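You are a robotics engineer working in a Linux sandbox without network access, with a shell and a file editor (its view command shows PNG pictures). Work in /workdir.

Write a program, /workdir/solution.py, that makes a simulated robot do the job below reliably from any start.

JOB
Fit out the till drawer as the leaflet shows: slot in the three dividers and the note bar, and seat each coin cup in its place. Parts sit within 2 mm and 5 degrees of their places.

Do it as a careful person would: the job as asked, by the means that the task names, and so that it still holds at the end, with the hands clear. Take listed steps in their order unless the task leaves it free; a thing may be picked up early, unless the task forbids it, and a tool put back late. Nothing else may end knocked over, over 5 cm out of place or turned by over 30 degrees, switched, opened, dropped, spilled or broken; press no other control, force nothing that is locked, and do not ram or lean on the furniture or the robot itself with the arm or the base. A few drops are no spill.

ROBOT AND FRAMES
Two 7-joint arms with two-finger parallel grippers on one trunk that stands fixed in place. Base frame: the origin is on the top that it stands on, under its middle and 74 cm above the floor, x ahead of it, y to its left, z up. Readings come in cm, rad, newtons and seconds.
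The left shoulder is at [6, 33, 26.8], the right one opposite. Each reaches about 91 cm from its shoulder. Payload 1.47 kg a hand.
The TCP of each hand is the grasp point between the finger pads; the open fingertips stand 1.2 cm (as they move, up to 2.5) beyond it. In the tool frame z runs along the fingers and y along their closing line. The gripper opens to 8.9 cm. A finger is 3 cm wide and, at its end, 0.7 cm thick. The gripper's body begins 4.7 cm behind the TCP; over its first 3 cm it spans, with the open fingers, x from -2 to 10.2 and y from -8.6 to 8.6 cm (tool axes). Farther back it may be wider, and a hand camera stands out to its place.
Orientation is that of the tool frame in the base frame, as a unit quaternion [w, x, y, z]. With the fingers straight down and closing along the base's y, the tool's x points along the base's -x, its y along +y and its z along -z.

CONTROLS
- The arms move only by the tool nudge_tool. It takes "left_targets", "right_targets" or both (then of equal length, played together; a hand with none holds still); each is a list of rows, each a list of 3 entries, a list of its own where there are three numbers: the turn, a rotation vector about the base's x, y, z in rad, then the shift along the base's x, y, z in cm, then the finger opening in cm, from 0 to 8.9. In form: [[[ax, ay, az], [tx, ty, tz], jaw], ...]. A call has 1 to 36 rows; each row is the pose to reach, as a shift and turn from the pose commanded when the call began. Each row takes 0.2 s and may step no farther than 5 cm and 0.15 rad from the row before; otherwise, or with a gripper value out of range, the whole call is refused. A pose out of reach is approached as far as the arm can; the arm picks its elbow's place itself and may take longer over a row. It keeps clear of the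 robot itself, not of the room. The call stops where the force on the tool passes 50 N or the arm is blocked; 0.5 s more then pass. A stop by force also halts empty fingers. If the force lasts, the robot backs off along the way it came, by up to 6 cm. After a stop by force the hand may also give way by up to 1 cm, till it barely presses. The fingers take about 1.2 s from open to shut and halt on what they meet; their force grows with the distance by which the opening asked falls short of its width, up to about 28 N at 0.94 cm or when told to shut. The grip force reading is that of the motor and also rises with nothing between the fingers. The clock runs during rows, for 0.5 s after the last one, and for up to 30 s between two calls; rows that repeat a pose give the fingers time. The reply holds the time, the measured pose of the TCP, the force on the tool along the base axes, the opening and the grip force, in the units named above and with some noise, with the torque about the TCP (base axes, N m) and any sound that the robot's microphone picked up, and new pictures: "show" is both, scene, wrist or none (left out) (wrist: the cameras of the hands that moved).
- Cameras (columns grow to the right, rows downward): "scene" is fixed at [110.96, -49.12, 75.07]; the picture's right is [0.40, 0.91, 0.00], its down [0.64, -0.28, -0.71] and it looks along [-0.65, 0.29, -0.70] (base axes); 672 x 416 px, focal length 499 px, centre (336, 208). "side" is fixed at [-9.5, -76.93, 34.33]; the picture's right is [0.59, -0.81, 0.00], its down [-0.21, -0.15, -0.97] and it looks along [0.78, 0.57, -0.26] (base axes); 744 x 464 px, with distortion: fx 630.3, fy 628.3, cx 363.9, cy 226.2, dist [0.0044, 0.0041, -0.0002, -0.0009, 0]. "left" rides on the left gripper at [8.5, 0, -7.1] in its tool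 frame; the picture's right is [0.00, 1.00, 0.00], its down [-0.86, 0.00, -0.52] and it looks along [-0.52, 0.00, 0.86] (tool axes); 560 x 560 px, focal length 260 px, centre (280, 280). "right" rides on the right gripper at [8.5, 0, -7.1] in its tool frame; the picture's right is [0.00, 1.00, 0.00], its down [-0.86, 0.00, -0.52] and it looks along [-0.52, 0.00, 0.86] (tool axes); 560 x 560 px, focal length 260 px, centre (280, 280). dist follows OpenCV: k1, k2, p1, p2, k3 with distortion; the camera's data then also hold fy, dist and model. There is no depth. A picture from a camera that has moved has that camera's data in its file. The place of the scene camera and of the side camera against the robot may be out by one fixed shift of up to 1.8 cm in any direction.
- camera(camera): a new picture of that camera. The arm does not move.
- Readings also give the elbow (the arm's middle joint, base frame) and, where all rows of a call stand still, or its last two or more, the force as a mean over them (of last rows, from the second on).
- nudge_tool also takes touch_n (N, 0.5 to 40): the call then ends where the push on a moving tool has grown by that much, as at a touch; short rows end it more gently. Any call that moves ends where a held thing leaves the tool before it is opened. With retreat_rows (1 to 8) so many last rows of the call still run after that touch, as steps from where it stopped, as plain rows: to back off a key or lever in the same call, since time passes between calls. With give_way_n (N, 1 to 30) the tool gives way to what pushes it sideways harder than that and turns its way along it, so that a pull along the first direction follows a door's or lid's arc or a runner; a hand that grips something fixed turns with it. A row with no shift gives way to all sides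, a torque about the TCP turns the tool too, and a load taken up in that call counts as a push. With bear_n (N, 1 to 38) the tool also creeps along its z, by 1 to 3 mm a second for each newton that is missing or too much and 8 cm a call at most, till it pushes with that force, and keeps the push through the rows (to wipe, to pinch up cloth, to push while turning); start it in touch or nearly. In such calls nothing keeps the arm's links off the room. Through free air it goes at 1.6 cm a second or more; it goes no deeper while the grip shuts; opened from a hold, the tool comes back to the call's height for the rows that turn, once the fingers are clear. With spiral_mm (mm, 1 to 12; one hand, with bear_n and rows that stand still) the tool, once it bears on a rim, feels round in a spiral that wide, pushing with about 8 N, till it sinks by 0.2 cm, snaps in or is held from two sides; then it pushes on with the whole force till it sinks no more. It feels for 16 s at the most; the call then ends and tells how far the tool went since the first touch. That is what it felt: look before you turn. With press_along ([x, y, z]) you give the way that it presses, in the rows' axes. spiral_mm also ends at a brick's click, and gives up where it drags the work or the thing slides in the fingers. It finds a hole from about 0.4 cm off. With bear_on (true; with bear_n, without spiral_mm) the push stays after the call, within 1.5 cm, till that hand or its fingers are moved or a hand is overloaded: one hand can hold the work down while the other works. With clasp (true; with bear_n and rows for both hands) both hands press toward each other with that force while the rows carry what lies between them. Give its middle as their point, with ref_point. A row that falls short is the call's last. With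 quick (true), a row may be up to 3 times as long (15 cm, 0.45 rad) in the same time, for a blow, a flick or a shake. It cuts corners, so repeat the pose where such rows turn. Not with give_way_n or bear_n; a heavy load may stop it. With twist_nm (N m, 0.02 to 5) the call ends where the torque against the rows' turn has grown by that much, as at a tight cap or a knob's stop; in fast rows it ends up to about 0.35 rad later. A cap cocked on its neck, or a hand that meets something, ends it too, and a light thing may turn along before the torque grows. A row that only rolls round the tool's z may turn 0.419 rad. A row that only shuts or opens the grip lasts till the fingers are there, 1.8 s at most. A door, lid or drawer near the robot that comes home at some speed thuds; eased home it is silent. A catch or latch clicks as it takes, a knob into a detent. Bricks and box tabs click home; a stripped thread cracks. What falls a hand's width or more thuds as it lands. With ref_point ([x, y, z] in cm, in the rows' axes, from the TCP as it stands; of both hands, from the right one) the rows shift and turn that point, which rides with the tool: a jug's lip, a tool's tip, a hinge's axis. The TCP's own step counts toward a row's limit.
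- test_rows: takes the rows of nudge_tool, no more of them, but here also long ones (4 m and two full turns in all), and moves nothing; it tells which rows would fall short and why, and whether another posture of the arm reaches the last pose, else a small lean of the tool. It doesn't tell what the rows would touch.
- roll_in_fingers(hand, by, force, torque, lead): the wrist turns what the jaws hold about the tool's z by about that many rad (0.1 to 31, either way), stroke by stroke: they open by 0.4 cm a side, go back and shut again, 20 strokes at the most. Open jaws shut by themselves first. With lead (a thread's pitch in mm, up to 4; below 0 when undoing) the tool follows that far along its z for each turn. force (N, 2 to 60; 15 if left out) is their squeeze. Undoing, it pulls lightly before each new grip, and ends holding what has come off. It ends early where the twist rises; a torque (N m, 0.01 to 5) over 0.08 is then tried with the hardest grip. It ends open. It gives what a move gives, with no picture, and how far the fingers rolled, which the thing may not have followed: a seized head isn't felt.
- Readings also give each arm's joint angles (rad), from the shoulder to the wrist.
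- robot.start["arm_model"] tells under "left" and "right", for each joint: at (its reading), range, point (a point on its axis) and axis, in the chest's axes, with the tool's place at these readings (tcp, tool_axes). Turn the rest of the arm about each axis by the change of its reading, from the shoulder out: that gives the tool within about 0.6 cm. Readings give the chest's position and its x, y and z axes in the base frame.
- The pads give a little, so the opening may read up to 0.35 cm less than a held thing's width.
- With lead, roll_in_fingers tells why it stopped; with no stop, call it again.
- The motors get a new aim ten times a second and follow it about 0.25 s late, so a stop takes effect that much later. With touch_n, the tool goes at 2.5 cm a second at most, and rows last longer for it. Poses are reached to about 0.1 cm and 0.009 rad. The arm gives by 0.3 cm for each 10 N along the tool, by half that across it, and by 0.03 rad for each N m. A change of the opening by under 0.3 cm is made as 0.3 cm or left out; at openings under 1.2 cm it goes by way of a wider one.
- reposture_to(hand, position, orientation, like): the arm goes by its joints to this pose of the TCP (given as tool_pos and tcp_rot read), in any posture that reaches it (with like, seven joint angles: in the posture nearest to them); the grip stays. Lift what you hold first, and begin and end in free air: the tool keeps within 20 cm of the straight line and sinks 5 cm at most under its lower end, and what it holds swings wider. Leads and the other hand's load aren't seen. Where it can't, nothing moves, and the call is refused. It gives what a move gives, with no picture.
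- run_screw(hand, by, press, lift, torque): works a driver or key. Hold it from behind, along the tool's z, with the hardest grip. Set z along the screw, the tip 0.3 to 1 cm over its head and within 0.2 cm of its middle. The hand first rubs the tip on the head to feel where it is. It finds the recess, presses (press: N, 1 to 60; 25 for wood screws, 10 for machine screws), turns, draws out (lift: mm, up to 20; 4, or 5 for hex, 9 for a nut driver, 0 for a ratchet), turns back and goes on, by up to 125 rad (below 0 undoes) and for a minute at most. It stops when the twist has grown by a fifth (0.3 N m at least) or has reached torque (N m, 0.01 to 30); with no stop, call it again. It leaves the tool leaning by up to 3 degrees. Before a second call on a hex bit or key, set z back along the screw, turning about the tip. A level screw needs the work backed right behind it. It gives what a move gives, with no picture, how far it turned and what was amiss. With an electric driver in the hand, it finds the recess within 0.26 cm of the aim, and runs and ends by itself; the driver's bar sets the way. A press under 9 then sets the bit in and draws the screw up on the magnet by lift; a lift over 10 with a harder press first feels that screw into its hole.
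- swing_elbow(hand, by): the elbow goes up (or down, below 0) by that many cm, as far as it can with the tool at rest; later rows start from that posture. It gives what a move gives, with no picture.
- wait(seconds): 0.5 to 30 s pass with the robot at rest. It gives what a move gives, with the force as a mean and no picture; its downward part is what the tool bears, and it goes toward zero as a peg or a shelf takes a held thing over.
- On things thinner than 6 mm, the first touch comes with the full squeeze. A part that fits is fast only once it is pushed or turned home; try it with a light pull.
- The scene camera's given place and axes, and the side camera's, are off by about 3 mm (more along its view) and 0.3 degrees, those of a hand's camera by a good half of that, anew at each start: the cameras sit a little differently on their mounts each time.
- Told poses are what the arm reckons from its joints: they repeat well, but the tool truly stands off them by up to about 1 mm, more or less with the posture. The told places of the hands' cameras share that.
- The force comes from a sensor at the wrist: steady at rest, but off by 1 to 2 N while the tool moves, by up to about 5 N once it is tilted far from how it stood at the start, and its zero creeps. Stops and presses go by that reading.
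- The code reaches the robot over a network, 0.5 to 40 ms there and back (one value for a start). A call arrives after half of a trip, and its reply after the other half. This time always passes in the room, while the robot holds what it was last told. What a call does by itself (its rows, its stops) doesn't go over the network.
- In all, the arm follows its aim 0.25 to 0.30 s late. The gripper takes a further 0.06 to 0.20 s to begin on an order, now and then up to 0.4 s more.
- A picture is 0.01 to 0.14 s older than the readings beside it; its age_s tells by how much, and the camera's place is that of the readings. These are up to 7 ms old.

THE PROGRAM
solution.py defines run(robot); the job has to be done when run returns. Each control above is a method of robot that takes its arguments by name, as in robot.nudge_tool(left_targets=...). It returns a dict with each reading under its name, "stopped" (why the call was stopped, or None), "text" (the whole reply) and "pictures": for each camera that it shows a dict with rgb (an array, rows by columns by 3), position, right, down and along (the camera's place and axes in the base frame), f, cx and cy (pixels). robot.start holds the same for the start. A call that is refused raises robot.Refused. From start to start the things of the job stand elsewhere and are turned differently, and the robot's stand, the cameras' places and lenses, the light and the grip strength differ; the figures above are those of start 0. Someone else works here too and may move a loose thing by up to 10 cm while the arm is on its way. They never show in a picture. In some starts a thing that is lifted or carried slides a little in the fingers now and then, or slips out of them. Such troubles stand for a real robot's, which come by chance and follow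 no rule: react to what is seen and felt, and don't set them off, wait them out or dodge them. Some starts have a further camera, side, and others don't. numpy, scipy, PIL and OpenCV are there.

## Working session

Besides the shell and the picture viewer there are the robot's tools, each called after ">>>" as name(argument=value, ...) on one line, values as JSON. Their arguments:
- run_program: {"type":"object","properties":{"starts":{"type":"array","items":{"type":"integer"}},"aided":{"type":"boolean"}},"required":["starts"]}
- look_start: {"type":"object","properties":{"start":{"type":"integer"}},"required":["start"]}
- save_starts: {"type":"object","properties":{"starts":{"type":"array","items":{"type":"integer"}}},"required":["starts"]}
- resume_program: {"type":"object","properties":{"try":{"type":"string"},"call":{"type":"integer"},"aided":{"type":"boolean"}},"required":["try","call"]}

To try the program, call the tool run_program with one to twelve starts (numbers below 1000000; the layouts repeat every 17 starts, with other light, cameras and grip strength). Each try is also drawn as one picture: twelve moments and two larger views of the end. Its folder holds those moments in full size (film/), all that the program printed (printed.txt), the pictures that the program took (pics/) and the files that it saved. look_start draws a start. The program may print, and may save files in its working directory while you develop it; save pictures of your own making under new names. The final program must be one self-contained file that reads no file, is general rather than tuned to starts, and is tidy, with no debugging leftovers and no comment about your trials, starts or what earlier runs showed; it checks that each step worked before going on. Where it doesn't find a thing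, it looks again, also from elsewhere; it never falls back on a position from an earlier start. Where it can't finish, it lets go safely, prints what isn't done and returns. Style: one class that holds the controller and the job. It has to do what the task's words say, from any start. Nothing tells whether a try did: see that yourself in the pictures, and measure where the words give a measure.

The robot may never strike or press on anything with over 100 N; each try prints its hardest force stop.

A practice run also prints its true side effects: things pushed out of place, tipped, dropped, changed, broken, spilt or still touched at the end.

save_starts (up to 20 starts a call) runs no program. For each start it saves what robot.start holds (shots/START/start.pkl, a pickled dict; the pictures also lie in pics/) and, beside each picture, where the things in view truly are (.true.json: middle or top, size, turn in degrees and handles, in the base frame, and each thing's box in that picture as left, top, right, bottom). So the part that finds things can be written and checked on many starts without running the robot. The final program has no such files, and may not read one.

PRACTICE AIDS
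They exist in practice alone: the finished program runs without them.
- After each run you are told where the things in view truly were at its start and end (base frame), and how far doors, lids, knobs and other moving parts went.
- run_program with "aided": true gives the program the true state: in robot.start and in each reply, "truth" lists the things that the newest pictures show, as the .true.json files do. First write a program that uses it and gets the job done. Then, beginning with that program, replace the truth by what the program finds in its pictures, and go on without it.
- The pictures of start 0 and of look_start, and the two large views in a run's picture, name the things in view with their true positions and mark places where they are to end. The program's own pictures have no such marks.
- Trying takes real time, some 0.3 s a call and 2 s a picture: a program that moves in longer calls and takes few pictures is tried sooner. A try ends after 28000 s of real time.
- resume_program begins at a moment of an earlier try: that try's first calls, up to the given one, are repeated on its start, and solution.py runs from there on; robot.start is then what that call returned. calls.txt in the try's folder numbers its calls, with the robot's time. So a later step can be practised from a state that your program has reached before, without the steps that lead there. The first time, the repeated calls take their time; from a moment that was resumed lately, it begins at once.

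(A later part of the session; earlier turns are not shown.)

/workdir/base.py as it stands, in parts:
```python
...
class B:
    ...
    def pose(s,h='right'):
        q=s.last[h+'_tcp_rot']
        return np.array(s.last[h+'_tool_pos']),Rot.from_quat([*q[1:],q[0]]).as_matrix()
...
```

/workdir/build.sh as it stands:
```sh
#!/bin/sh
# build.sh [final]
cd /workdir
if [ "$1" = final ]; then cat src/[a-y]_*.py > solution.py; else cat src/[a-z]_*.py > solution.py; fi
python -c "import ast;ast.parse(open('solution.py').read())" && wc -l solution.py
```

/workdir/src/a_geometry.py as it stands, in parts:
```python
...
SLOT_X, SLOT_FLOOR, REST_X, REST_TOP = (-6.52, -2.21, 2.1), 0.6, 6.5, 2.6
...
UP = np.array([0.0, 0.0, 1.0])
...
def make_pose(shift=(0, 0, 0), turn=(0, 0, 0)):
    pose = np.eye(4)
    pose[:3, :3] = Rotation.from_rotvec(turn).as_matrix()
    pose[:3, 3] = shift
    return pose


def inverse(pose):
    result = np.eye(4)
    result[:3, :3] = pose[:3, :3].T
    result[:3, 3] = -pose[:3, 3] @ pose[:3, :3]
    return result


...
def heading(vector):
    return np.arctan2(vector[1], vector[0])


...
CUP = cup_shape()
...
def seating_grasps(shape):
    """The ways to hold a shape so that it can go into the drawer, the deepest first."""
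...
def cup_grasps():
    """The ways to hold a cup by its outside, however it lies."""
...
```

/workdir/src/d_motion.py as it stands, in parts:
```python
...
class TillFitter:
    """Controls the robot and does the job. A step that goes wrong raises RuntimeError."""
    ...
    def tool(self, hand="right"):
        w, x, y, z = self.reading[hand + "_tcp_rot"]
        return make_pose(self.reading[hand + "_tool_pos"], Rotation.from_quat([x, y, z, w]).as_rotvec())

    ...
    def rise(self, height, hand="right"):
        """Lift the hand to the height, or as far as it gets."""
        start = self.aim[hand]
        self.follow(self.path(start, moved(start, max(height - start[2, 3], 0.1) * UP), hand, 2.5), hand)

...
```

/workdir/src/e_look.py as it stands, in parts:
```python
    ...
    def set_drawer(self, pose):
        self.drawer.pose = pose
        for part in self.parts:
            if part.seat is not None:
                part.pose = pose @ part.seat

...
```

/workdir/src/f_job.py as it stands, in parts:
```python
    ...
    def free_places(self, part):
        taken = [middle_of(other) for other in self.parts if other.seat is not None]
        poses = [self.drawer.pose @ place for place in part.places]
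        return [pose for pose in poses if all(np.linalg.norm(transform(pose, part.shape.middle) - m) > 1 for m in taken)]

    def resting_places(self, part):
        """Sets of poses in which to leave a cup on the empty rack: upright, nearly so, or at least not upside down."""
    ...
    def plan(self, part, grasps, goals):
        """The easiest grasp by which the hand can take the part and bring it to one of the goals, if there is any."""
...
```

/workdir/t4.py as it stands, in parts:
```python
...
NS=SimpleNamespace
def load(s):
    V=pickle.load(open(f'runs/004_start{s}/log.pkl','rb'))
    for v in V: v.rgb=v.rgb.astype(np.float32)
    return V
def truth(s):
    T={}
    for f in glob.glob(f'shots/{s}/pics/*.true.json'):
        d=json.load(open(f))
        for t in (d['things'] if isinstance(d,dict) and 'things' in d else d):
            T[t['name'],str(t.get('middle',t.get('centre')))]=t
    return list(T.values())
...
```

```bash
cd /workdir; cat src/f_job.py src/z_dev.py
```

```text
    # ---- planning

    def free_places(self, part):
        taken = [middle_of(other) for other in self.parts if other.seat is not None]
        poses = [self.drawer.pose @ place for place in part.places]
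        return [pose for pose in poses if all(np.linalg.norm(transform(pose, part.shape.middle) - m) > 1 for m in taken)]

    def resting_places(self, part):
        """Sets of poses in which to leave a cup on the empty rack: upright, nearly so, or at least not upside down."""
        if not self.rack.known:
            self.find_rack()
        spots = transform(self.rack.pose, [(-1, y, RACK_TOP) for y in (-7, 0, 7)])
        cups = [middle_of(other) for other in self.known(part) if other.shape is CUP]
        spot = min(spots, key=lambda spot: sum(np.linalg.norm(spot - middle) < 10 for middle in cups) +
                   1 / np.linalg.norm(spot - self.shoulder["right"]))
        return [[grounded(CUP, make_pose(spot, yaw * UP) @ make_pose(turn=tilt * direction(side)), spot[2])
                 for yaw, side in product(np.arange(8) * np.pi / 4, np.arange(4 if tilt else 1) * np.pi / 2)]
                for tilt in (0, 0.3, np.pi / 2)]

    def strain(self, tool):
        """How unwelcome a pose of the right hand is, near the table; infinite where it is out of the question."""
        if lean_of(tool) > 0.9:
            return np.inf
        worst = max(self.awkwardness(pose) for pose in (tool, backed(tool, 5)))
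        return 2 * lean_of(tool) + 3 * worst ** 2 + self.overhang(tool) if worst < 1 else np.inf

    def takes(self, part, grasps, others):
        """The grasps, with their costs, by which the hand gets at the part among the others; the easiest first."""
        takes = [(grasp.cost + self.strain(part.pose @ grasp.tool), grasp) for grasp in grasps]
        return ((cost, grasp) for cost, grasp in sorted(takes, key=lambda take: take[0]) if np.isfinite(cost) and all(
            hand_clears(backed(part.pose @ grasp.tool, back), grasp.opening, [*others, part], floor_under(part))
            for back in (0, 1.5, 3)))

    def puts(self, part, takes, goals, margin):
        """The grasps and goals with which the hand can set the part down and let go; the easiest first."""
        puts = [(cost + self.strain(goal @ grasp.tool), grasp, goal) for cost, grasp in takes for goal in goals]
        return ((grasp, goal) for cost, grasp, goal in sorted(puts, key=lambda put: put[0]) if np.isfinite(cost) and all(
            hand_clears(moved(goal @ grasp.tool, rise * UP), grasp.width + 1.2, self.known(part), margin=margin)
            for rise in (0, 1.5, 3)))

    def plan(self, part, grasps, goals):
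        """The easiest grasp by which the hand can take the part and bring it to one of the goals, if there is any."""
        takes = islice(self.takes(part, grasps, self.known(part)), 120)
        for grasp, goal in islice(self.puts(part, takes, goals, 0.12), 15):
            take, load = part.pose @ grasp.tool, transform(inverse(grasp.tool), part.shape.corners)
            if self.reachable(backed(take, 7), take, *self.route(take, goal @ grasp.tool, load)):
                return grasp
        return None

    def open_goals(self, goals):
        """Those of the goals that suit the way in which the right hand now holds its part; the easiest first."""
        hold = self.held["right"]
        grasp = SimpleNamespace(tool=inverse(hold.grip), width=hold.width)
        return (goal for _, goal in self.puts(hold.part, [(0, grasp)], goals, -0.05))

    def choose(self, goals):
        """The easiest of the goals to which the right hand can bring its part, if there is any."""
        hold = self.held["right"]
        load = transform(hold.grip, hold.part.shape.corners)
        for goal in islice(self.open_goals(goals), 10):
            if self.reachable(*self.route(self.aim["right"], goal @ inverse(hold.grip), load)):
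                return goal
        return None

    # ---- taking and letting go

    def grip(self, part, grasp, hand="right"):
        """Bring the open fingers round the part, look at it on the way and between them, and close them."""
        self.lookout_views = {}
        self.confirm(part)
        self.move(backed(part.pose @ grasp.tool, 6), hand=hand)
        try:
            if self.feel_to(part.pose @ grasp.tool, 6, hand=hand) > 0.4:
                raise RuntimeError(f"the fingers met something on the way to the {part.name}")
            self.confirm(part)
            self.set_jaw(0, hand)
            if abs(self.width(hand) - grasp.width) > 0.12 + 0.05 * grasp.width:
                raise RuntimeError(f"the fingers missed the {part.name}")
        except RuntimeError:
            self.set_jaw(grasp.opening, hand)
            self.move(backed(self.aim[hand], 6), hand=hand, step=1)
            raise
        grip = gripped(inverse(self.tool(hand)) @ part.pose, grasp)
        self.held[hand] = SimpleNamespace(part=part, grasp=grasp, width=self.width(hand), grip=grip, first_grip=grip)

    def take(self, part, grasp):
        self.jaw["right"] = grasp.opening
        self.travel(backed(part.pose @ grasp.tool, 7))
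        self.grip(part, grasp)
        self.move(moved(self.aim["right"], 2 * UP), step=0.5)

    def let_go(self, hand="right"):
        """Open the fingers and draw them away: upward, or backward from a part that the other hand holds."""
        self.set_jaw(min(self.held.pop(hand).width + 1.2, JAW_OPEN), hand)
        self.move(backed(self.aim[hand], 8) if self.held else moved(self.aim[hand], 4 * UP), hand=hand, step=1)
        self.lookout_views = {}

    def set_down(self, part, goal):
        """Lower the held part onto what lies under the goal and let go of it."""
        self.travel(moved(goal, 5 * UP) @ inverse(self.held["right"].grip))
        self.refit_held([self.look(slack=1e-3)])
        self.feel_to(moved(goal, -0.4 * UP) @ inverse(self.held["right"].grip), 6)
        self.let_go()
        part.known = False

    def drag(self, part):
        """Slide a part that lies too close to other things, with the fingertips on it, to where there is room."""
        others, along = self.known(part), direction(heading(part.pose[:3, 0]))
        across, middle = np.cross(UP, along), middle_of(part)
        grasps = cup_grasps() if part.shape is CUP else slat_grasps(part.shape, [0])[::2]
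        top = middle + np.min((part.shape.high - part.shape.middle) / (np.abs(part.pose[2, :3]) + 1e-6)) * UP
        shifts = [x * along + y * across for x, y in product((0, -3, 3, -6, 6, -9, 9), (0, -1, 1, -2, 2, -3.5, 3.5))]
        options = []
        for shift in sorted(shifts, key=np.linalg.norm)[1:]:
            way, trial = np.linspace(0 * shift, shift, 7), copy(part)
            trial.pose = moved(part.pose, shift)
            dots = np.concatenate([transform(part.pose, part.shape.dots) + step + 0.2 * UP for step in way[1:]])
            if dots[:, 1].min() < TABLE_EDGE or any(within(dots, t.pose, t.shape.boxes, -0.1).any() for t in others):
                continue
            tools = [hand_pose(top + (x * along + fingertip_reach(0) * UP), heading(along) + quarter * np.pi / 2)
                     for x in (0, -2, 2, -4, 4) for quarter in (0, 2, 1, 3)]
            tools = (tool for tool in tools if self.strain(tool) + self.strain(moved(tool, shift)) < 3
                     and all(hand_clears(moved(tool, step), 0, others) for step in way))
            tool = next(tools, None)
            if tool is not None:
                options.append((tool, shift))
                if any(self.takes(trial, grasps, others)):
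                    break
        else:
            options.sort(key=lambda option: abs(np.linalg.norm(option[1]) - 4) < 2)
        if not options:
            raise RuntimeError(f"the hand can't get at the {part.name}")
        tool, shift = options[-1]
        self.jaw["right"] = 0
        self.travel(backed(tool, 5))
        self.lookout_views, part.known = {}, False
        self.feel_to(backed(tool, -0.6), 5)
        self.follow(self.path(self.aim["right"], moved(self.aim["right"], shift), "right", 0.4), bear_n=5)
        self.move(backed(self.aim["right"], 5), step=1)

    # ---- changing the grip on a slat

    def upright_roll(self, tool, grip):
        """The left wrist's roll from this pose that best brings the held slat's top up, after how well it does."""
        angles = np.arange(-2.6, 2.6, 0.05) - self.wrist_roll(tool, "left")
        return max(((tool @ make_pose(turn=angle * UP) @ grip)[2, 2] - 0.01 * abs(angle), angle) for angle in angles)

    def hand_to_left(self):
        """Hold out the slat, and let the left hand take it by one end."""
        hold = self.held["right"]
        part, tool = hold.part, inverse(hold.grip)
        options = []
        for end, roll in product((1, -1), np.arange(16) * np.pi / 8):
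            pose = offered(part.shape, end, roll)
            for grasp in end_grasps(part.shape, end):
                left = pose @ grasp.tool
                crowding = max(0, 11 - np.linalg.norm((grasp.tool - tool)[:3, 3]))
                cost = self.strain(pose @ tool) + 3 * self.awkwardness(left, "left") ** 2 + crowding
                options.append((cost - 5 * self.upright_roll(left, inverse(grasp.tool))[0], pose, grasp))
        for _, pose, grasp in sorted(options, key=lambda option: option[0])[:8]:
            if self.reachable(moved(self.aim["right"], 8 * UP), pose @ tool):
                self.travel(pose @ tool)
                if self.reachable(backed(pose @ grasp.tool, 9), backed(pose @ grasp.tool, -0.5), hand="left"):
                    self.jaw["left"] = grasp.opening
                    self.move(backed(pose @ grasp.tool, 9), hand="left")
                    self.grip(part, grasp, "left")
                    self.let_go()
                    return
        raise RuntimeError(f"the hands can't meet to turn the {part.name}")

    def take_from_left(self):
        """Let the left hand turn its slat upright, and take that from above."""
        hold, start = self.held["left"], self.aim["left"]
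        angle = self.upright_roll(start, hold.grip)[1]
        self.move(*(start @ make_pose(turn=share * angle * UP) for share in (0.25, 0.5, 0.75, 1)), hand="left")
        grasp = self.plan(hold.part, seating_grasps(hold.part.shape), self.free_places(hold.part))
        if grasp is None:
            raise RuntimeError(f"the right hand can't get at the {hold.part.name} in the left one")
        self.jaw["right"] = grasp.opening
        self.move(backed(hold.part.pose @ grasp.tool, 7))
        self.grip(hold.part, grasp)
        self.let_go("left")
        self.park_left()

    # ---- seating

    def line_up(self, part, place, helped):
        """Bring the held part just above its place, as closely as the pictures tell."""
        above = make_pose((RIM_Z + 0.4 - place[2, 3]) * UP) @ place
        for _ in range(4):
            self.measure_held(part, helped)
            if not list(self.open_goals([self.drawer.pose @ place])):
                raise RuntimeError(f"the {part.name} has slid too far in the fingers")
            goal = self.drawer.pose @ above @ inverse(self.held["right"].grip)
            shift, turn = difference(goal, self.aim["right"])
            self.feel_to(goal, 6, step=0.5)
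            if np.linalg.norm(shift) < 0.15 and np.linalg.norm(turn) < 0.012:
                return

    def lower(self, part, place, helped):
        """Lower the lined-up part by feel. Tells whether it got home."""
        depth = offset(part.pose, self.drawer.pose @ place)[2]
        for force, most in ((6, 1.3), (6, 6), (10, 6), (14, 6)):
            self.feel_to(moved(self.aim["right"], -min(depth + 0.4, most) * UP), force)
            self.measure_held(part, helped)
            before, error = depth, offset(part.pose, self.drawer.pose @ place)
            depth = error[2]
            if depth < 0.15:
                return True
            if depth > before - 0.15 or abs(error[4]) * part.shape.high[0] > 0.3:
                break
        return False

    def insert(self, part, goal):
        place = inverse(self.drawer.pose) @ goal
        self.travel(moved(goal, (CARRY_Z - place[2, 3]) * UP) @ inverse(self.held["right"].grip))
        helped = part.shape is not CUP and self.bring_left()
        for _ in range(4):
            self.line_up(part, place, helped)
            if self.lower(part, place, helped):
                break
            self.move(moved(self.aim["right"], (RIM_Z + 1 - part.pose[2, 3]) * UP), step=0.5)
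        else:
            raise RuntimeError(f"the {part.name} would not go in")
        part.seat = place
        self.let_go()
        self.set_drawer(self.drawer.pose)
        if helped:
            self.park_left()
        self.check_seats([part])

    # ---- the job

    def pick(self, due):
        """Take one of the parts that are due: so that it can be seated, or else in any way; or else make room."""
        for part in due:
            grasp = self.plan(part, seating_grasps(part.shape), self.free_places(part))
            if grasp:
                return self.take(part, grasp)
        for part in due:
            if part.shape is CUP:
                grasps = cup_grasps() + seating_grasps(CUP)
                plans = (self.plan(part, grasps, goals) for goals in self.resting_places(part))
            else:
                plans = [self.plan(part, slat_grasps(part.shape), [moved(part.pose, 6 * UP)])]
            for grasp in filter(None, plans):
                return self.take(part, grasp)
        return self.drag(due[0])

    def deliver(self):
        """Seat the part in the right hand, or else see to a better grip on it."""
        hold = self.held["right"]
        goal = self.choose(self.free_places(hold.part)) if abs(inverse(hold.grip)[0, 3]) < 5.5 else None
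        if goal is not None:
            return self.insert(hold.part, goal)
        if hold.part.shape is not CUP:
            return self.hand_to_left()
        for goal in map(self.choose, self.resting_places(hold.part)):
            if goal is not None:
                return self.set_down(hold.part, goal)
        raise RuntimeError(f"the {hold.part.name} can't be set down from this grip")

    def next_step(self):
        """Do the next thing that the state of the work asks for. Tells whether the job is finished."""
        loose = [part for part in self.parts if part.seat is None]
        unknown = [part for part in loose if not part.known and (part.shape is CUP) == (loose[0].shape is CUP)]
        if "left" in self.held:
            self.take_from_left()
        elif not self.calibrated:
            self.make_room()
            self.calibrate()
        elif not self.drawer.known:
            self.find_drawer()
        elif self.held:
            self.deliver()
        elif not loose:
            self.untwist()
            self.look_at(middle_of(self.drawer), np.pi)
            self.check_seats(self.parts)
            return True
        elif not self.rack.known and loose[0].shape is not CUP:
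            self.find_rack()
        elif unknown:
            self.find(unknown[0])
        else:
            self.untwist()
            self.pick([part for part in loose if part.shape is loose[0].shape])
        return False

    def make_room(self):
        """Bring both hands up and the left one out of the way."""
        self.rise(15)
        self.rise(35, "left")
        self.park_left()
        self.untwist()

    def recover(self):
        """After a trouble: clear the hands, and forget where the things were that may have moved."""
        self.lookout_views = {}
        if len(self.held) == 2:
            self.let_go(next(iter(self.held)))
        if "left" not in self.held:
            for thing in (self.drawer, self.rack, *self.parts):
                thing.known = thing.seat is not None or any(thing is hold.part for hold in self.held.values())
            self.make_room()

    def give_up(self):
        """Lower what the hands hold till it touches, let go of it, and tell what is left to do."""
        for hand in list(self.held):
            try:
                self.feel_to(moved(self.aim[hand], -transform(self.held[hand].part.pose, self.held[hand].part.shape.corners)[:, 2].min() * UP), 6, hand=hand)
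                self.let_go(hand)
            except (RuntimeError, self.robot.Refused) as trouble:
                print(trouble)
        self.rise(20)
        print("Not done:", ", ".join(part.name for part in self.parts if part.seat is None) or "the last check")

    def run(self):
        troubles, troubled = 0, False
        for _ in range(MOST_STEPS):
            try:
                if troubled:
                    self.recover()
                troubled = False
                if self.next_step():
                    return
            except (RuntimeError, self.robot.Refused) as trouble:
                print(trouble)
                troubles, troubled = troubles + 1, True
                if troubles == MOST_TROUBLES:
                    break
        self.give_up()


def run(robot):
    TillFitter(robot).run()


# ---- development hook (not part of the final program)
import pickle as _pk, time as _time, traceback as _tb
np.set_printoptions(precision=3, suppress=True, linewidth=200)
_LOG = open('dev.txt', 'w')
def dbg(*a):
    print(*a, file=_LOG, flush=True)
def _fmt(t): return f"{middle_of(t).round(2)} {Rotation.from_matrix(t.pose[:3,:3]).as_euler('xyz',True).round(1)}"
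def _hook(name, after):
    old = getattr(TillFitter, name, None)
    if old is None: return
    def new(self, *a, **k):
        try:
            r = old(self, *a, **k)
        except RuntimeError as e:
            if not getattr(e, 'told', 0): dbg(f"[{self.reading['clock']:.0f}] !! {name}: {e} | {self.reading['stopped']} w {self.width()} {self.tool()[:3,3]} {self.reading['right_joint angles']} {_dump(self, _LAST[-2:], 'drawer')}"); e.told = 1
            raise
        s = after(self, r, *a, **k)
        if s: dbg(f"[{self.reading['clock']:.0f}] {name}: {s}")
        return r
    setattr(TillFitter, name, new)
_N = [0]; _LAST = []
def _dump(self, views, tag):
    _N[0] += 1
    vs = [copy(v) for v in views]
    for v in vs: v.rgb = cv2.imencode('.jpg', v.rgb.clip(0, 255).round().astype(np.uint8), [1, 97, cv2.IMWRITE_JPEG_SAMPLING_FACTOR, cv2.IMWRITE_JPEG_SAMPLING_FACTOR_444])[1]
    _pk.dump((tag, vs, [(t.name, t.pose, 0, t.known) for t in (self.drawer, *self.parts, self.rack)]), open(f'd{_N[0]:03d}.pkl', 'wb'))
    return f"d{_N[0]}"
def _held(self, views, part, *a, **k):
    place = min(part.places, key=lambda p: apart(part.shape, part.pose, self.drawer.pose @ p))
    o = offset(part.pose, self.drawer.pose @ place)
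    return (f"{_dump(self, views, part.name)} off {(o[:3]*10).round(2)} {(o[3:]*1e3).round(1)} ag",
            *[f"{agreement([v], t, self.known()):.2f}" for v in views for t in (part, self.drawer)],
            f"grip {self.held['right'].grip[:3,3].round(2)}")
_hook('measure_held', lambda *a, **k: ' '.join(_held(*a, **k)))
_hook('calibrate', lambda s, r: f"{_fmt(s.drawer)} mount {(offset(s.mount['right'].pose, np.eye(4))*[10,10,10,1e3,1e3,1e3]).round(1)}")
for _n in ('search_slat', 'search_cup'): _hook(_n, lambda s, r, part, spot: f"{part.name} {tuple(map(int,spot))} {r[0]:.2f} {_fmt(SimpleNamespace(shape=part.shape,pose=r[1]))}" + (' '+_dump(s, [v for k,v in s.lookout_views.items() if k[0]==spot], part.name) if r[0] < .86 or len(s.lookout_views)>2 else ''))
_hook('find_rack', lambda s, r: f"{_fmt(s.rack)} {[int(p.known) for p in s.parts]}")
_hook('seat_error', lambda s, r, views, part: f"{part.name} {r:.2f} {agreement(views, part, s.known()):.2f}")
_hook('choose', lambda s, r, goals: f"{None if r is None else r[:3,3].round(1)}")
_hook('drag', lambda s, r, part: f"{part.name} F {s.reading['right_wrist_force']}")
_hook('set_jaw', lambda s, r, o, hand='right': f"{hand} {o:.1f} -> {s.width(hand)} F {s.reading['right_wrist_force']} {s.reading['left_wrist_force']}")
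_hook('confirm', lambda s, views, part: f"{part.name} {_fmt(part)} {agreement(views, part, s.known()):.2f} {_dump(s, views, part.name)}")
_hook('bring_left', lambda s, r: f"{r} {s.tool('left')[:3,3]} apart {hands_apart(s.tool(), s.tool('left')):.1f}")
_hook('plan', lambda s, r, part, *a: f"{part.name} " + ("None" if r is None else f"tool {r.tool[:3,3].round(1)} z {r.tool[:3,2].round(2)} w {r.width:.1f}/{r.opening:.1f}"))
_hook('feel_to', lambda s, r, *a, **k: f"short {r:.2f} F {s.reading['right_wrist_force']} T {s.reading['right_ft_torque']} w {s.width()} {(s.reading['stopped'] or '')[:22]}")
_hook('line_up', lambda s, r, *a: f"aim err {(np.concatenate(difference(s.tool(), s.aim['right']))*[10,10,10,1e3,1e3,1e3]).round(1)}")
_hook('look', lambda s, r, *a, **k: _LAST.__setitem__(slice(None), _LAST[-1:] + [r]))
_hook('travel', lambda s, r, goal: f"{goal[:3,3].round(0)} {np.round(s.reading['right_joint angles'],1)} roll {s.wrist_roll(goal):.1f}")
for _n in ('take', 'insert', 'find', 'find_drawer', 'move', 'nudge', 'next_step', 'recover', 'grip', 'check_seats', 'hand_to_left', 'take_from_left'): _hook(_n, lambda *a, **k: None)
_run = run
def run(robot):
    t0 = _time.time()
    try:
        _run(robot)
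    except Exception:
        dbg(_tb.format_exc()); print('CRASH')
    dbg('real', round(_time.time() - t0), 'cpu', round(_time.process_time()))
```

```bash
cd /workdir; grep -n -A14 "def make_room\|def survey\|def run" src_ctx4a/e_job.py | head -70; cat t8.py; cat t4.py; cat dev_drop.py
```

```text
328:    def run(self):
329-        self.rise(35, "left")
330-        self.jaw["right"] = 0
331-        self.rise(30)
332-        self.park_left()
333-        self.untwist()
334-        self.calibrate()
335-        troubles, troubled = 0, False
336-        while troubles < 3 and any(part.seat is None for part in self.parts):
337-            try:
338-                self.recover() if troubled else self.next_step()
339-                troubled = False
340-            except RuntimeError as trouble:
341-                print(trouble)
342-                troubles, troubled = troubles + 1, True
--
347:def run(robot):
348-    TillFitter(robot).run()
# offline: which cups / slats have a plan, from the truth
exec(open('t4.py').read()); exec(''.join(open(f).read() for f in sorted(glob.glob('src/[a-y]_*.py'))))
import os
for s in sorted(map(int,os.listdir('shots'))):
    if s>16: continue
    T={}; 
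    for t in truth(s): T.setdefault(t['name'],{})[tuple(t['centre'])]=t
    f=TillFitter(NS(start=pickle.load(open(f'shots/{s}/start.pkl','rb')))); f.reachable=lambda *a:True
    d=list(T['till drawer'].values())[0]; yaw=np.radians(d['yaw']); P=make_pose((*d['centre'][:2],0),yaw*UP)@make_pose((0,1,0)); f.set_drawer(P)
    nd=list(T['birch note divider'].values())
    for p in f.parts:
        t=nd.pop() if 'note div' in p.name else list(T[[k for k in T if p.name.split()[0] in k and p.name.split()[-1] in k][0]].values())[0]
        p.pose=make_pose(t['centre'],np.radians(t['yaw']+(90 if p.shape is CUP else 0))*UP)@make_pose(-p.shape.middle); p.known=True; p.tilt=t['tilt']
        if p.shape is not CUP: p.ground=1.9
    out=[]; t0=time.time()
    for p in f.parts:
        pl=f.free_places(p); r=f.plan(p,seating_grasps(p.shape),[P@q for q in pl])
        if r: out.append(f"{r[0].tool[0,3]:.0f}/{np.arcsin(r[0].tool[0,2]):.1f}"+('t' if p.tilt>3 else ''))
        else:
            r2=f.plan(p,cup_grasps(),[make_pose((24,-2,0),y*UP) for y in np.arange(8)*np.pi/4])
            out.append('STAGE'+(f"{np.arccos(-r2[0].tool[2,2]):.1f}" if r2 else 'NONE')+('t' if p.tilt>3 else ''))
        p.seat=pl[r[1] if r else 0]; f.set_drawer(P)
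    print(s,out,round(time.time()-t0))
exec(open('src/a_geometry.py').read()+open('src/b_vision.py').read()+open('src/c_search.py').read())
import pickle,time,json,glob,sys
np.set_printoptions(precision=2,suppress=True,linewidth=170)
NS=SimpleNamespace
def load(s):
    V=pickle.load(open(f'runs/004_start{s}/log.pkl','rb'))
    for v in V: v.rgb=v.rgb.astype(np.float32)
    return V
def truth(s):
    T={}
    for f in glob.glob(f'shots/{s}/pics/*.true.json'):
        d=json.load(open(f))
        for t in (d['things'] if isinstance(d,dict) and 'things' in d else d):
            T[t['name'],str(t.get('middle',t.get('centre')))]=t
    return list(T.values())
def show(t): return f"{transform(t.pose,t.shape.middle)} {Rotation.from_matrix(t.pose[:3,:3]).as_euler('xyz',True).round(1)}"
def draw(v,things,s=2):
    im=cv2.resize(v.rgb[:,:,::-1].clip(0,255).astype(np.uint8),None,fx=s,fy=s,interpolation=cv2.INTER_CUBIC)
    for t in things:
        P=edge_points(v,t,[o for o in things if o is not t])
        if not len(P.local): continue
        m,c=edge_misses(v,P,1.5)
        for p,mm,cr in zip(P.pixels,m,P.crowded):
            cv2.circle(im,tuple((((p+.5)*s-.5)*16).astype(int).tolist()),16,(255,200,0) if cr else (0,255,0) if abs(mm)<.9 else (0,0,255),-1,cv2.LINE_AA,4)
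    return im
STARTS=(1,2,3,5,7,10,11,12,14,15,16,25)
def calibrated(s):
    V=load(s); D=pickle.load(open('drawers.pkl','rb'))[s]
    d=NS(shape=DRAWER,pose=D[0],ground=0); V[0].mount.pose=D[1]
    lev=make_pose((*d.pose[:2,3],0),heading(d.pose[:3,0])*UP); d.pose=lev
    for w in V[:3]: register(w,d,[])
    fit(V[:3],[(d,[1,1,.02,.001,.001,.1])],calibrate=True)
    pts=transform(d.pose,[(x,y,.6) for x in range(-6,7,2) for y in range(-6,7,2)])
    col=np.median(sample(V[0].rgb,project(V[0],pts)[None])[0],0)
    return V,d,col

# ---- practice harness: let a part fall somewhere on its way
class _Dropper:
    def __init__(self, robot, which, rng):
        self.r, self.which, self.rng, self.f = robot, list(which), rng, None
    def __getattr__(self, n): return getattr(self.r, n)
    def nudge_tool(self, **k):
        hold = self.f and self.f.held.get('right'); rows = k.get('right_targets')
        if hold and rows and self.which and self.f.parts.index(hold.part) in self.which and len(rows) > 5 and 'touch_n' not in k \
                and np.linalg.norm(rows[-1][1][:2]) > 6:
            self.which.remove(self.f.parts.index(hold.part))
            n = int(self.rng.choice([1, 2, 2, 3, 3, 4]) if self.rng.random() < EARLY else self.rng.integers(4, len(rows)))
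            rows = [list(r) for r in (rows + rows[-1:] * 3)[:n + 3]]
            for r in rows[n:]: r[2] = min(hold.width + 1.5, 8.9)
            dbg(f'DROP {hold.part.name} at row {n} of {len(k["right_targets"])}')
            self.r.nudge_tool(right_targets=rows)
            r = self.r.nudge_tool(right_targets=[[[0, 0, 0], [0, 0, 0], 0]])
            r['stopped'] = 'dropped'
            return r
        return self.r.nudge_tool(**k)
EARLY = 0.55
def _rng(robot): return np.random.default_rng(int(np.asarray(robot.start['pictures']['scene']['rgb']).sum()) + SEED)
```

```bash
cd /workdir; python - <<'EOF'
import re
p='src/f_job.py'; s=open(p).read()
s=s.replace('''        self.rise(15)
        self.rise(35, "left")
''','''        self.rise(15)
        if not self.held:
            self.jaw["right"] = 0
        self.rise(35, "left")
''')
open(p,'w').write(s)
EOF
cat > t8.py <<'EOF'
# offline: which cups / slats have a plan, from the truth
exec(open('t4.py').read()); exec(''.join(open(f).read() for f in sorted(glob.glob('src/[a-y]_*.py'))))
import os
def world(s):
    T={}; 
    for t in truth(s): T.setdefault(t['name'],{})[tuple(t['centre'])]=t
    f=TillFitter(NS(start=pickle.load(open(f'shots/{s}/start.pkl','rb')))); f.reachable=lambda *a,**k:True
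    d=list(T['till drawer'].values())[0]; yaw=np.radians(d['yaw']); P=make_pose((*d['centre'][:2],0),yaw*UP)@make_pose((0,1,0)); f.set_drawer(P); f.drawer.known=True
    nd=list(T['birch note divider'].values())
    for p in f.parts:
        t=nd.pop() if 'note div' in p.name else list(T[[k for k in T if p.name.split()[0] in k and p.name.split()[-1] in k][0]].values())[0]
        p.pose=make_pose(t['centre'],np.radians(t['yaw']+(90 if p.shape is CUP else 0))*UP)@make_pose(-p.shape.middle); p.known=True; p.tilt=t['tilt']
    bar=f.parts[3]; cands=[make_pose((*bar.pose[:2,3],0),(heading(bar.pose[:3,0])+a)*UP)@make_pose((-REST_X,0,0)) for a in (np.pi/2,-np.pi/2)]
    f.rack.pose=min(cands,key=lambda c:np.linalg.norm(c[:3,3]-f.parts[0].pose[:3,3])); f.rack.known=True
    return f
if __name__=='__main__' and len(sys.argv)==1:
  for s in sorted(map(int,os.listdir('shots'))):
    if s>16: continue
    f=world(s); out=[]; t0=time.time()
    for p in f.parts:
        pl=f.free_places(p); r=f.plan(p,seating_grasps(p.shape),pl)
        if r: out.append(f"{r.tool[0,3]:.0f}/{r.tool[2,3]:.1f}/{np.arcsin(r.tool[0,2]):.1f}"+('t' if p.tilt>3 else ''))
        else:
            r2=[f.plan(p,cup_grasps()+seating_grasps(CUP),g) for g in f.resting_places(p)][:1][0]
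            out.append('STAGE'+(f"{np.arccos(-r2.tool[2,2]):.1f}w{r2.width:.1f}" if r2 else 'NONE')+('t' if p.tilt>3 else ''))
        p.seat=inverse(f.drawer.pose)@pl[0]; f.set_drawer(f.drawer.pose)
    print(s,*out,round(time.time()-t0))
EOF
python t8.py
```

```text
0 0/4.2/-0.2 -0/4.2/0.0 0/4.4/-0.4 -0/2.2/0.0 -1/4.5/0.6 0/3.9/-0.1 STAGE0.3w5.4 9
1 0/4.1/-0.3 -0/4.2/0.0 1/4.4/-0.5 -0/2.2/0.0 STAGE0.5w5.4 0/3.9/-0.2t -0/3.9/0.1 9
2 0/4.1/-0.3 -0/4.2/0.0 1/4.4/-0.5 -0/2.2/0.0 1/4.5/-0.6 -0/3.9/0.0t STAGE0.3w5.4 9
3 0/4.1/-0.3 -0/4.2/0.0 1/4.4/-0.5 -0/2.2/0.0 -0/3.9/0.2t 0/3.9/-0.1 1/4.5/-0.6t 4
4 0/4.1/-0.3 -0/4.2/0.1 0/4.4/-0.4 -0/2.2/0.0 -1/4.5/0.6 STAGE0.3w5.4 -0/3.9/0.2 8
5 0/4.2/-0.1 -0/4.2/0.0 0/4.1/-0.3 -0/2.2/0.0 -0/3.8/0.3 0/3.9/-0.2 0/3.9/-0.2 5
6 0/4.2/-0.2 -0/4.2/0.0 0/4.4/-0.4 -0/2.2/0.0 1/4.5/-0.6 0/3.9/-0.1 0/3.8/-0.3 4
7 0/4.1/-0.3 -0/4.2/0.0 1/4.4/-0.5 -0/2.2/0.0 -0/3.9/0.2 -0/3.9/0.2 -0/3.9/0.2 4
9 0/4.2/-0.1 -0/4.2/0.0 0/4.1/-0.3 -0/2.2/0.0 -0/3.9/0.1 0/3.9/-0.1 -1/4.5/0.6 4
10 0/4.2/-0.2 -0/4.2/0.0 0/4.1/-0.3 -0/2.2/0.0 1/4.5/-0.6t -0/3.9/0.0t -1/4.5/0.6 4
11 0/4.1/-0.3 -0/4.2/0.0 0/4.4/-0.4 -0/2.2/0.0 STAGE0.7w5.4t -0/3.9/0.0t STAGE0.2w5.4 13
12 0/4.1/-0.3 -0/4.2/0.0 0/4.1/-0.3 -0/2.2/0.0 STAGE0.6w5.4 0/3.9/-0.2 -0/3.9/0.1 7
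13 0/4.2/-0.2 -0/4.2/0.0 0/4.1/-0.3 -0/2.2/0.0 STAGE0.8w5.4 -0/3.9/0.0 1/4.6/-0.5 8
14 0/4.1/-0.3 -0/4.2/0.0 1/4.4/-0.5 -0/2.2/0.0 1/4.6/-0.5 -0/3.9/0.0t STAGE0.5w5.4 8
15 0/4.1/-0.3 -0/4.2/0.0 2/4.4/-0.4 -0/2.2/0.0 STAGE0.9w7.0t 0/3.9/-0.2 0/3.9/-0.1 6
16 0/4.1/-0.3 -0/4.2/0.0 0/4.4/-0.4 -0/2.2/0.0 0/3.8/-0.3 -0/3.8/0.3 -0/3.9/0.1 5
```

```bash
cd /workdir; ./build.sh
```

```text
1623 solution.py
```

>>> run_program(starts=[11,15,13,4])

```text
start 11: the program ran to its end; ended at 960 s after 489 calls; force stops 0; side effects: none; picture: runs/019_start11/film.png
truly, at the start (base frame, cm): till drawer middle [52.9, -17.4, 2.8], turned 1.0 degrees; walnut coin divider middle [26.4, -21.9, 2.9], turned 93.0 degrees; birch note divider middle [22.1, -22.1, 2.9], turned 93.0 degrees; birch note divider middle [30.7, -21.7, 2.9], turned -87.0 degrees; walnut note bar middle [35.1, -21.5, 3.5], turned 93.0 degrees; red coin cup middle [82.8, -10.9, 3.3], turned -15.0 degrees; yellow coin cup middle [70.0, -30.7, 3.3], turned 179.0 degrees; blue coin cup middle [76.4, -20.0, 3.6], turned 3.0 degrees; till drawer leaflet middle [45.2, 14.3, 13.3], turned 4.0 degrees; divider parts board middle [28.6, -21.8, 1.3], turned 3.0 degrees; coin cup board middle [76.4, -20.0, 0.6], turned 3.0 degrees
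truly, at the end (base frame, cm): till drawer middle [53.0, -17.4, 2.8], turned 1.0 degrees; walnut coin divider middle [53.1, -21.6, 2.9], turned -179.0 degrees; birch note divider middle [49.1, -16.5, 2.9], turned 91.0 degrees; birch note divider middle [56.9, -16.3, 2.9], turned 91.0 degrees; walnut note bar middle [52.8, -12.4, 5.2], turned -179.0 degrees; red coin cup middle [45.4, -24.8, 3.0], turned 1.0 degrees; yellow coin cup middle [53.2, -24.7, 3.0], turned -179.0 degrees; blue coin cup middle [61.0, -24.5, 3.0], turned -179.0 degrees; divider parts board middle [28.4, -21.8, 1.3], turned 3.0 degrees; coin cup board middle [76.4, -20.0, 0.6], turned 3.0 degrees; till drawer leaflet middle [45.2, 14.3, 13.3], turned 4.0 degrees
the second note divider is nowhere to be seen
the second note divider is nowhere to be seen
the right hand did not get to [ 28.  -19.8  19. ]

start 15: the program ran to its end; ended at 433 s after 275 calls; force stops 0; side effects: none; picture: runs/019_start15/film.png
truly, at the start (base frame, cm): till drawer middle [53.1, -18.9, 2.8], turned -91.0 degrees; walnut coin divider middle [25.8, -24.7, 2.9], turned 92.0 degrees; birch note divider middle [21.5, -24.8, 2.9], turned 92.0 degrees; birch note divider middle [30.1, -24.5, 2.9], turned -88.0 degrees; walnut note bar middle [34.5, -24.3, 3.5], turned 92.0 degrees; red coin cup middle [82.7, -8.2, 3.2], turned -25.0 degrees; yellow coin cup middle [76.9, -34.1, 3.6], turned 119.0 degrees; blue coin cup middle [73.8, -23.5, 3.6], turned 81.0 degrees; till drawer leaflet middle [53.4, 14.6, 13.3], turned -13.0 degrees; coin cup board middle [77.4, -22.8, 0.6], turned 3.0 degrees; divider parts board middle [28.0, -24.6, 1.3], turned 2.0 degrees
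truly, at the end (base frame, cm): till drawer middle [53.1, -18.9, 2.8], turned -91.0 degrees; walnut coin divider middle [48.9, -18.9, 2.9], turned 89.0 degrees; birch note divider middle [54.1, -22.8, 2.9], turned -1.0 degrees; birch note divider middle [54.2, -15.0, 2.9], turned -1.0 degrees; walnut note bar middle [58.1, -19.0, 5.2], turned -91.0 degrees; red coin cup middle [45.9, -11.0, 3.0], turned 89.0 degrees; yellow coin cup middle [45.8, -18.8, 3.0], turned 89.0 degrees; blue coin cup middle [45.6, -26.7, 3.0], turned 89.0 degrees; coin cup board middle [77.4, -22.8, 0.6], turned 3.0 degrees; divider parts board middle [27.4, -24.6, 1.3], turned 3.0 degrees; till drawer leaflet middle [53.4, 14.6, 13.3], turned -13.0 degrees; counter door blank middle [36.5, -5.8, -20.1], turned 0.0 degrees; cabinet bottom panel middle [72.5, -5.8, -20.1], turned 0.0 degrees
the fingers missed the second note divider
the blue cup is not where it was

start 13: the program ran to its end; ended at 392 s after 273 calls; force stops 0; side effects: none; picture: runs/019_start13/film.png
truly, at the start (base frame, cm): till drawer middle [53.6, -18.5, 2.8], turned -6.0 degrees; walnut coin divider middle [26.5, -22.0, 2.9], turned 88.0 degrees; birch note divider middle [22.2, -21.8, 2.9], turned 88.0 degrees; birch note divider middle [30.8, -22.1, 2.9], turned -92.0 degrees; walnut note bar middle [35.2, -22.3, 3.5], turned 88.0 degrees; red coin cup middle [83.4, -12.8, 3.6], turned -22.0 degrees; yellow coin cup middle [74.8, -33.5, 3.6], turned 8.0 degrees; blue coin cup middle [82.7, -22.9, 3.6], turned 99.0 degrees; till drawer leaflet middle [45.0, 12.8, 13.3], turned -3.0 degrees; divider parts board middle [28.7, -22.0, 1.3], turned -2.0 degrees
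truly, at the end (base frame, cm): till drawer middle [53.8, -18.7, 2.8], turned -6.0 degrees; walnut coin divider middle [53.4, -22.9, 2.9], turned 174.0 degrees; birch note divider middle [57.8, -18.1, 2.9], turned 84.0 degrees; birch note divider middle [50.1, -17.3, 2.9], turned 84.0 degrees; walnut note bar middle [54.3, -13.7, 5.2], turned 174.0 degrees; red coin cup middle [45.3, -25.1, 3.0], turned -6.0 degrees; yellow coin cup middle [53.1, -26.0, 3.0], turned -6.0 degrees; blue coin cup middle [60.9, -26.8, 3.0], turned -6.0 degrees; divider parts board middle [28.5, -22.0, 1.3], turned -2.0 degrees; till drawer leaflet middle [45.0, 12.8, 13.3], turned -3.0 degrees; coin cup board middle [77.8, -20.7, 0.6], turned -6.0 degrees
the first note divider slipped out of the fingers

start 4: the program ran to its end; ended at 403 s after 269 calls; force stops 0; side effects: none; picture: runs/019_start4/film.png
truly, at the start (base frame, cm): till drawer middle [52.8, -18.8, 2.8], turned 12.0 degrees; walnut coin divider middle [23.3, -19.6, 2.9], turned 98.0 degrees; birch note divider middle [19.1, -20.2, 2.9], turned 98.0 degrees; birch note divider middle [27.6, -19.0, 2.9], turned -82.0 degrees; walnut note bar middle [31.9, -18.4, 3.5], turned 98.0 degrees; red coin cup middle [77.8, -11.8, 3.6], turned -133.0 degrees; yellow coin cup middle [78.3, -34.8, 3.6], turned -180.0 degrees; blue coin cup middle [74.3, -23.8, 3.6], turned -30.0 degrees; till drawer leaflet middle [54.5, 14.7, 13.3], turned 9.0 degrees; divider parts board middle [25.5, -19.3, 1.3], turned 8.0 degrees
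truly, at the end (base frame, cm): till drawer middle [52.9, -18.8, 2.8], turned 13.0 degrees; walnut coin divider middle [53.8, -22.9, 2.9], turned 13.0 degrees; birch note divider middle [56.5, -16.9, 2.9], turned 103.0 degrees; birch note divider middle [48.9, -18.7, 2.9], turned 103.0 degrees; walnut note bar middle [51.9, -13.9, 5.2], turned -168.0 degrees; red coin cup middle [46.9, -27.6, 3.0], turned -167.0 degrees; yellow coin cup middle [54.5, -25.9, 3.0], turned 13.0 degrees; blue coin cup middle [62.1, -24.2, 3.0], turned 12.0 degrees; coin cup board middle [77.5, -23.5, 0.6], turned 2.0 degrees; divider parts board middle [25.6, -19.3, 1.3], turned 8.0 degrees; till drawer leaflet middle [54.5, 14.7, 13.3], turned 9.0 degrees
the yellow cup is not where it was
```

```bash
cd /workdir; for s in 11 15 13 4; do echo == $s; grep '!!\|real' runs/019_start$s/dev.txt | cut -c1-220; done; head -50 runs/019_start11/dev.txt | cut -c1-170
```

```text
== 11
[207] !! find: the second note divider is nowhere to be seen | None w 0.0 [ 78.2  -29.97  17.88] [0.515, 0.756, -0.663, 1.395, 0.609, 0.766, 1.29] d13
[411] !! find: the second note divider is nowhere to be seen | None w 0.0 [ 78.12 -29.94  17.81] [0.534, 0.763, -0.691, 1.398, 0.641, 0.771, 1.267] d26
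[810] !! move: the right hand did not get to [ 28.  -19.8  19. ] | None w 6.68 [ 27.38 -20.48  18.94] [-1.388, -1.319, 1.044, 2.522, -2.145, -1.655, 3.061] d71
real 1086 cpu 223
== 15
[130] !! grip: the fingers missed the second note divider | None w 2.24 [ 23.48 -21.92  11.64] [0.15, -0.546, 0.291, 2.834, 0.291, 1.155, -1.393] d16
[281] !! confirm: the blue cup is not where it was | None w 2.01 [ 73.69 -23.53   5.08] [0.059, 0.874, 0.127, 1.292, -0.155, 0.892, 0.396] d36
real 498 cpu 61
== 13
[120] !! nudge: the first note divider slipped out of the fingers | stopped in row 5 (right hand): the held thing left the tool; the commanded pose is now the measured one w 0.0 [ 25.18 -21.08  13.99] [0.108, -0.649, 0.6
real 473 cpu 63
== 4
[287] !! confirm: the yellow cup is not where it was | None w 7.22 [ 75.91 -34.79  10.99] [0.056, 0.705, -0.11, 1.484, 0.138, 0.658, -0.117] d44
real 470 cpu 59
[10] travel: [ 53. -19.  26.] [ 0.1  0.1  0.2  1.9 -0.   1.2  0.3] roll 0.3
[17] travel: [ 53. -18.  21.] [ 0.1  0.1  0.2  2.  -0.   1.1 -1.2] roll -1.3
[23] travel: [ 53. -17.  21.] [ 0.2  0.1  0.1  2.  -0.   1.1  1.9] roll 1.9
[23] calibrate: [ 52.99 -17.37   2.8 ] [-0.   0.   1.2] mount [-0.4  0.5  1.6  1.6  1.2  0.7]
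[27] travel: [ 28. -20.  19.] [ 0.4 -0.8  0.2  2.8  0.1  1.1  2. ] roll 2.1
[31] travel: [ 27. -21.  19.] [ 0.7 -0.8 -0.2  2.8 -0.2  1.2  0.7] roll 0.5
[31] find_rack: [ 28.62 -21.73   1.27] [0.1 0.2 2.5] [1, 1, 0, 1, 0, 0, 0]
[39] travel: [ 28. -22.  19.] [ 1.1 -0.9 -0.6  2.8 -0.5  1.3 -0.7] roll -1.1
[39] search_slat: second note divider (28, -21) 0.76 [ 20.94 -22.02   3.11] [-148.9    0.2   92.6] d1
[44] travel: [ 22. -22.  19.] [ 1.1 -1.  -0.4  2.8 -0.3  1.4 -0.6] roll -1.0
[48] travel: [ 21. -21.  19.] [ 0.7 -1.  -0.   2.9 -0.   1.3  0.7] roll 0.7
[51] travel: [ 21. -21.  19.] [ 0.3 -1.1  0.3  2.9  0.3  1.4  2. ] roll 2.3
[51] search_slat: second note divider (21, -22) 0.52 [ 23.81 -22.42   3.08] [-64.5   0.2  92.4] d2
[59] travel: [ 53. -18.  19.] [-0.   0.1  0.3  2.  -0.1  1.   1.9] roll 1.9
[62] travel: [ 52. -19.  19.] [-0.1  0.1  0.4  2.1 -0.   1.   0.3] roll 0.3
[66] travel: [ 53. -20.  19.] [-0.2  0.1  0.4  2.  -0.1  1.  -1.3] roll -1.3
[66] search_slat: second note divider (53, -19) 0.51 [ 53.38 -26.69   2.94] [-159.9    0.2    1.1] d3
[72] travel: [ 73. -24.  18.] [-0.1  0.5  0.3  1.6 -0.2  0.8 -1.3] roll -1.4
[76] travel: [ 73. -22.  18.] [ 0.1  0.6  0.   1.4 -0.   1.   0.2] roll 0.2
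[80] travel: [ 73. -21.  18.] [ 0.4  0.5 -0.2  1.5  0.2  0.8  1.6] roll 1.7
[80] search_slat: second note divider (77, -22) 0.37 [ 68.43 -16.48   1.14] [ 89.5  -0.3 -87.1] d4
[88] travel: [ 40. -30.  19.] [ 0.4 -0.4 -0.3  2.5 -0.1  1.   1.8] roll 1.7
[92] travel: [ 39. -31.  19.] [ 0.6 -0.5 -0.5  2.6 -0.3  1.   0.3] roll 0.1
[96] travel: [ 40. -32.  19.] [ 0.9 -0.6 -0.8  2.5 -0.5  1.1 -1.1] roll -1.5
[96] search_slat: second note divider (40, -31) 0.53 [ 20.56 -19.49   3.35] [-139.6    2.5   94.6] d5
[102] travel: [ 40. -10.  19.] [ 1.3 -0.2 -0.6  2.3 -0.1  1.  -0.9] roll -1.0
[106] travel: [39. -9. 19.] [ 1.1 -0.2 -0.5  2.3 -0.1  1.   0.7] roll 0.6
[110] travel: [40. -8. 19.] [ 0.9 -0.1 -0.3  2.3 -0.   1.   2.2] roll 2.2
[110] search_slat: second note divider (40, -9) 0.59 [ 20.5  -22.09   3.4 ] [43.8  0.  92.6] d6
[116] travel: [ 20. -21.  19.] [ 0.9 -1.1 -0.2  2.9 -0.2  1.3  2.5] roll 2.3
[120] travel: [ 20. -21.  19.] [ 1.4 -1.2 -0.6  2.8 -0.5  1.5  1.2] roll 0.7
[124] travel: [ 21. -22.  19.] [ 1.8 -1.5 -0.8  2.8 -0.7  1.8 -0.1] roll -1.0
[124] search_slat: second note divider (20, -22) 0.63 [ 23.67 -21.88   3.83] [-62.2  -0.2  92.5] d7
[132] travel: [ 65. -32.  19.] [ 2.3 -1.3 -1.4  1.5 -1.4  1.8 -0.9] roll -1.6
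[136] travel: [ 64. -31.  19.] [ 2.2 -1.2 -1.4  1.5 -1.2  1.7  0.7] roll 0.0
[140] travel: [ 65. -30.  19.] [ 2.3 -1.1 -1.6  1.5 -1.1  1.6  2.2] roll 1.6
[140] search_slat: second note divider (65, -31) 0.37 [ 68.41 -22.17   3.  ] [-64.4  -1.8  90.5] d8
[148] travel: [64. -8. 19.] [ 2.7 -1.1 -1.6  1.4 -1.2  1.5  2.6] roll 2.0
[152] travel: [64. -9. 19.] [ 2.8 -1.2 -1.6  1.3 -1.2  1.7  0.9] roll 0.4
[156] travel: [ 64. -11.  19.] [ 2.6 -1.3 -1.4  1.5 -1.4  1.7 -0.6] roll -1.2
[156] search_slat: second note divider (65, -9) 0.46 [51.03  7.2   1.31] [114.1  -0.4   3.6] d9
[165] travel: [ 20. -10.  19.] [ 2.3 -1.3 -0.9  2.7 -0.9  1.6  0.3] roll -0.6
[169] travel: [19. -9. 19.] [ 2.  -1.  -0.8  2.7 -0.7  1.3  1.7] roll 1.1
[173] travel: [20. -8. 19.] [ 1.6 -0.7 -0.5  2.7 -0.4  1.1  3. ] roll 2.6
[173] search_slat: second note divider (20, -9) 0.45 [36.07  6.31  0.91] [-101.7    0.7 -176.2] d10
[183] travel: [ 77. -11.  17.] [ 0.8  0.8 -0.6  1.4  0.7  0.6  1.5] roll 1.9
[187] travel: [ 76. -12.  17.] [ 0.6  0.7 -0.4  1.5  0.4  0.5  0. ] roll 0.3
[192] travel: [ 77. -13.  17.] [ 0.3  0.7 -0.1  1.5  0.1  0.5 -1.4] roll -1.3
[192] search_slat: second note divider (84, -10) 0.39 [ 68.4  -14.03   1.82] [-79.6   2.5  93.4] d11
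[198] travel: [ 78. -32.  18.] [ 0.1  0.6 -0.1  1.4  0.1  0.7 -1.6] roll -1.6
```

```bash
cd /workdir; cat dd.py v2.py | head -60; grep -n "find_rack\|search_slat" runs/019_start11/dev.txt | tail -8 | cut -c1-170
```

```text
# dd.py run n [n..]: overlay of dumped views
import sys; exec(open('t4.py').read())
def loaddump(run,n):
    tag,vs,th=pickle.load(open(f'runs/{run}/d{int(n):03d}.pkl','rb'))
    for v in vs: v.rgb=cv2.imdecode(v.rgb,1).astype(np.float32)
    parts={p.name:p for p in make_parts()+[make_part('drawer',DRAWER,[],[])]}
    for name,pose,g,k in th: p=parts[name]; p.pose,p.ground,p.known=pose,g,k
    return tag,vs,parts
if __name__=='__main__':
    ims=[]; sc=float(sys.argv[2])
    for n in sys.argv[3:]:
        tag,vs,parts=loaddump(sys.argv[1],n); kn=[p for p in parts.values() if p.known or p.name==tag]
        ims+=[cv2.resize(draw(v,kn)[:860],None,fx=sc/2,fy=sc/2,interpolation=cv2.INTER_AREA) for v in vs]
    c=min(len(ims),int(1700/ims[0].shape[1]))
    while len(ims)%c: ims.append(ims[0]*0)
    cv2.imwrite('v/b.jpg',np.vstack([np.hstack(ims[i:i+c]) for i in range(0,len(ims),c)]),[1,92])
exec(open('t4.py').read())
def loadpk(f):
    tag,vs,th=pickle.load(open(f,'rb'))
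    for v in vs: v.rgb=cv2.imdecode(v.rgb,1).astype(np.float32)
    parts={p.name:p for p in make_parts()+[make_part('drawer',DRAWER,[],[])]}
    for name,pose,g,k in th:
        if name in parts: p=parts[name]; p.pose,p.ground,p.known=pose,g,k
    return tag,vs,parts
if __name__=='__main__':
    tag,vs,parts=loadpk('data/drop13.pkl')
    R=make_pose((28.5,-22.0,0),np.radians(-2)*UP)
    ims=[]
    for v,z in ((vs[0],1.8),(vs[1],1.8),(vs[0],2.6)):
        X,Y=np.meshgrid(np.arange(-11,12,.04),np.arange(15,-15,-.04))
        P=transform(R,np.stack([X,Y,0*X+z],-1))
        im=sample(v.rgb,project(v,P))[:,:,::-1].clip(0,255).astype(np.uint8).copy()
        for k in range(-15,15):
            cv2.line(im,(0,int((15-k)/.04)),(8 if k%5 else 20,int((15-k)/.04)),(0,0,255),1); cv2.line(im,(int((k+11)/.04),0),(int((k+11)/.04),8 if k%5 else 20),(0,0,255),1)
        ims.append(im)
    cv2.imwrite('v/b.jpg',np.hstack(ims),[1,92])
131:[514] search_slat: second note divider (30, -20) 0.75 [ 30.04 -21.47   3.09] [17.3  0.7 92.5] d32
135:[527] search_slat: second note divider (40, -9) 0.77 [ 29.83 -22.93   3.08] [154.9  -0.8 -87. ] d33
139:[541] search_slat: second note divider (30, -23) 0.74 [ 30.07 -21.75   3.09] [17.   0.7 92.6] d34
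143:[556] search_slat: second note divider (65, -31) 0.37 [ 50.9  -42.05   0.87] [-112.3    1.2   -0.2] d35
147:[572] search_slat: second note divider (65, -9) 0.55 [50.89  7.14  1.44] [-120.9   -0.1 -176.2] d36
151:[588] search_slat: second note divider (20, -9) 0.78 [ 31.63 -21.69   3.11] [154.    0.9  92.2] d37
155:[601] search_slat: second note divider (32, -22) 0.89 [ 30.62 -21.63   2.81] [ -2.   -0.8 -87.4] d38
307:[882] find_rack: [ 28.45 -21.74   1.26] [0.1 0.2 2.6] [1, 1, 1, 1, 1, 1, 1]
```

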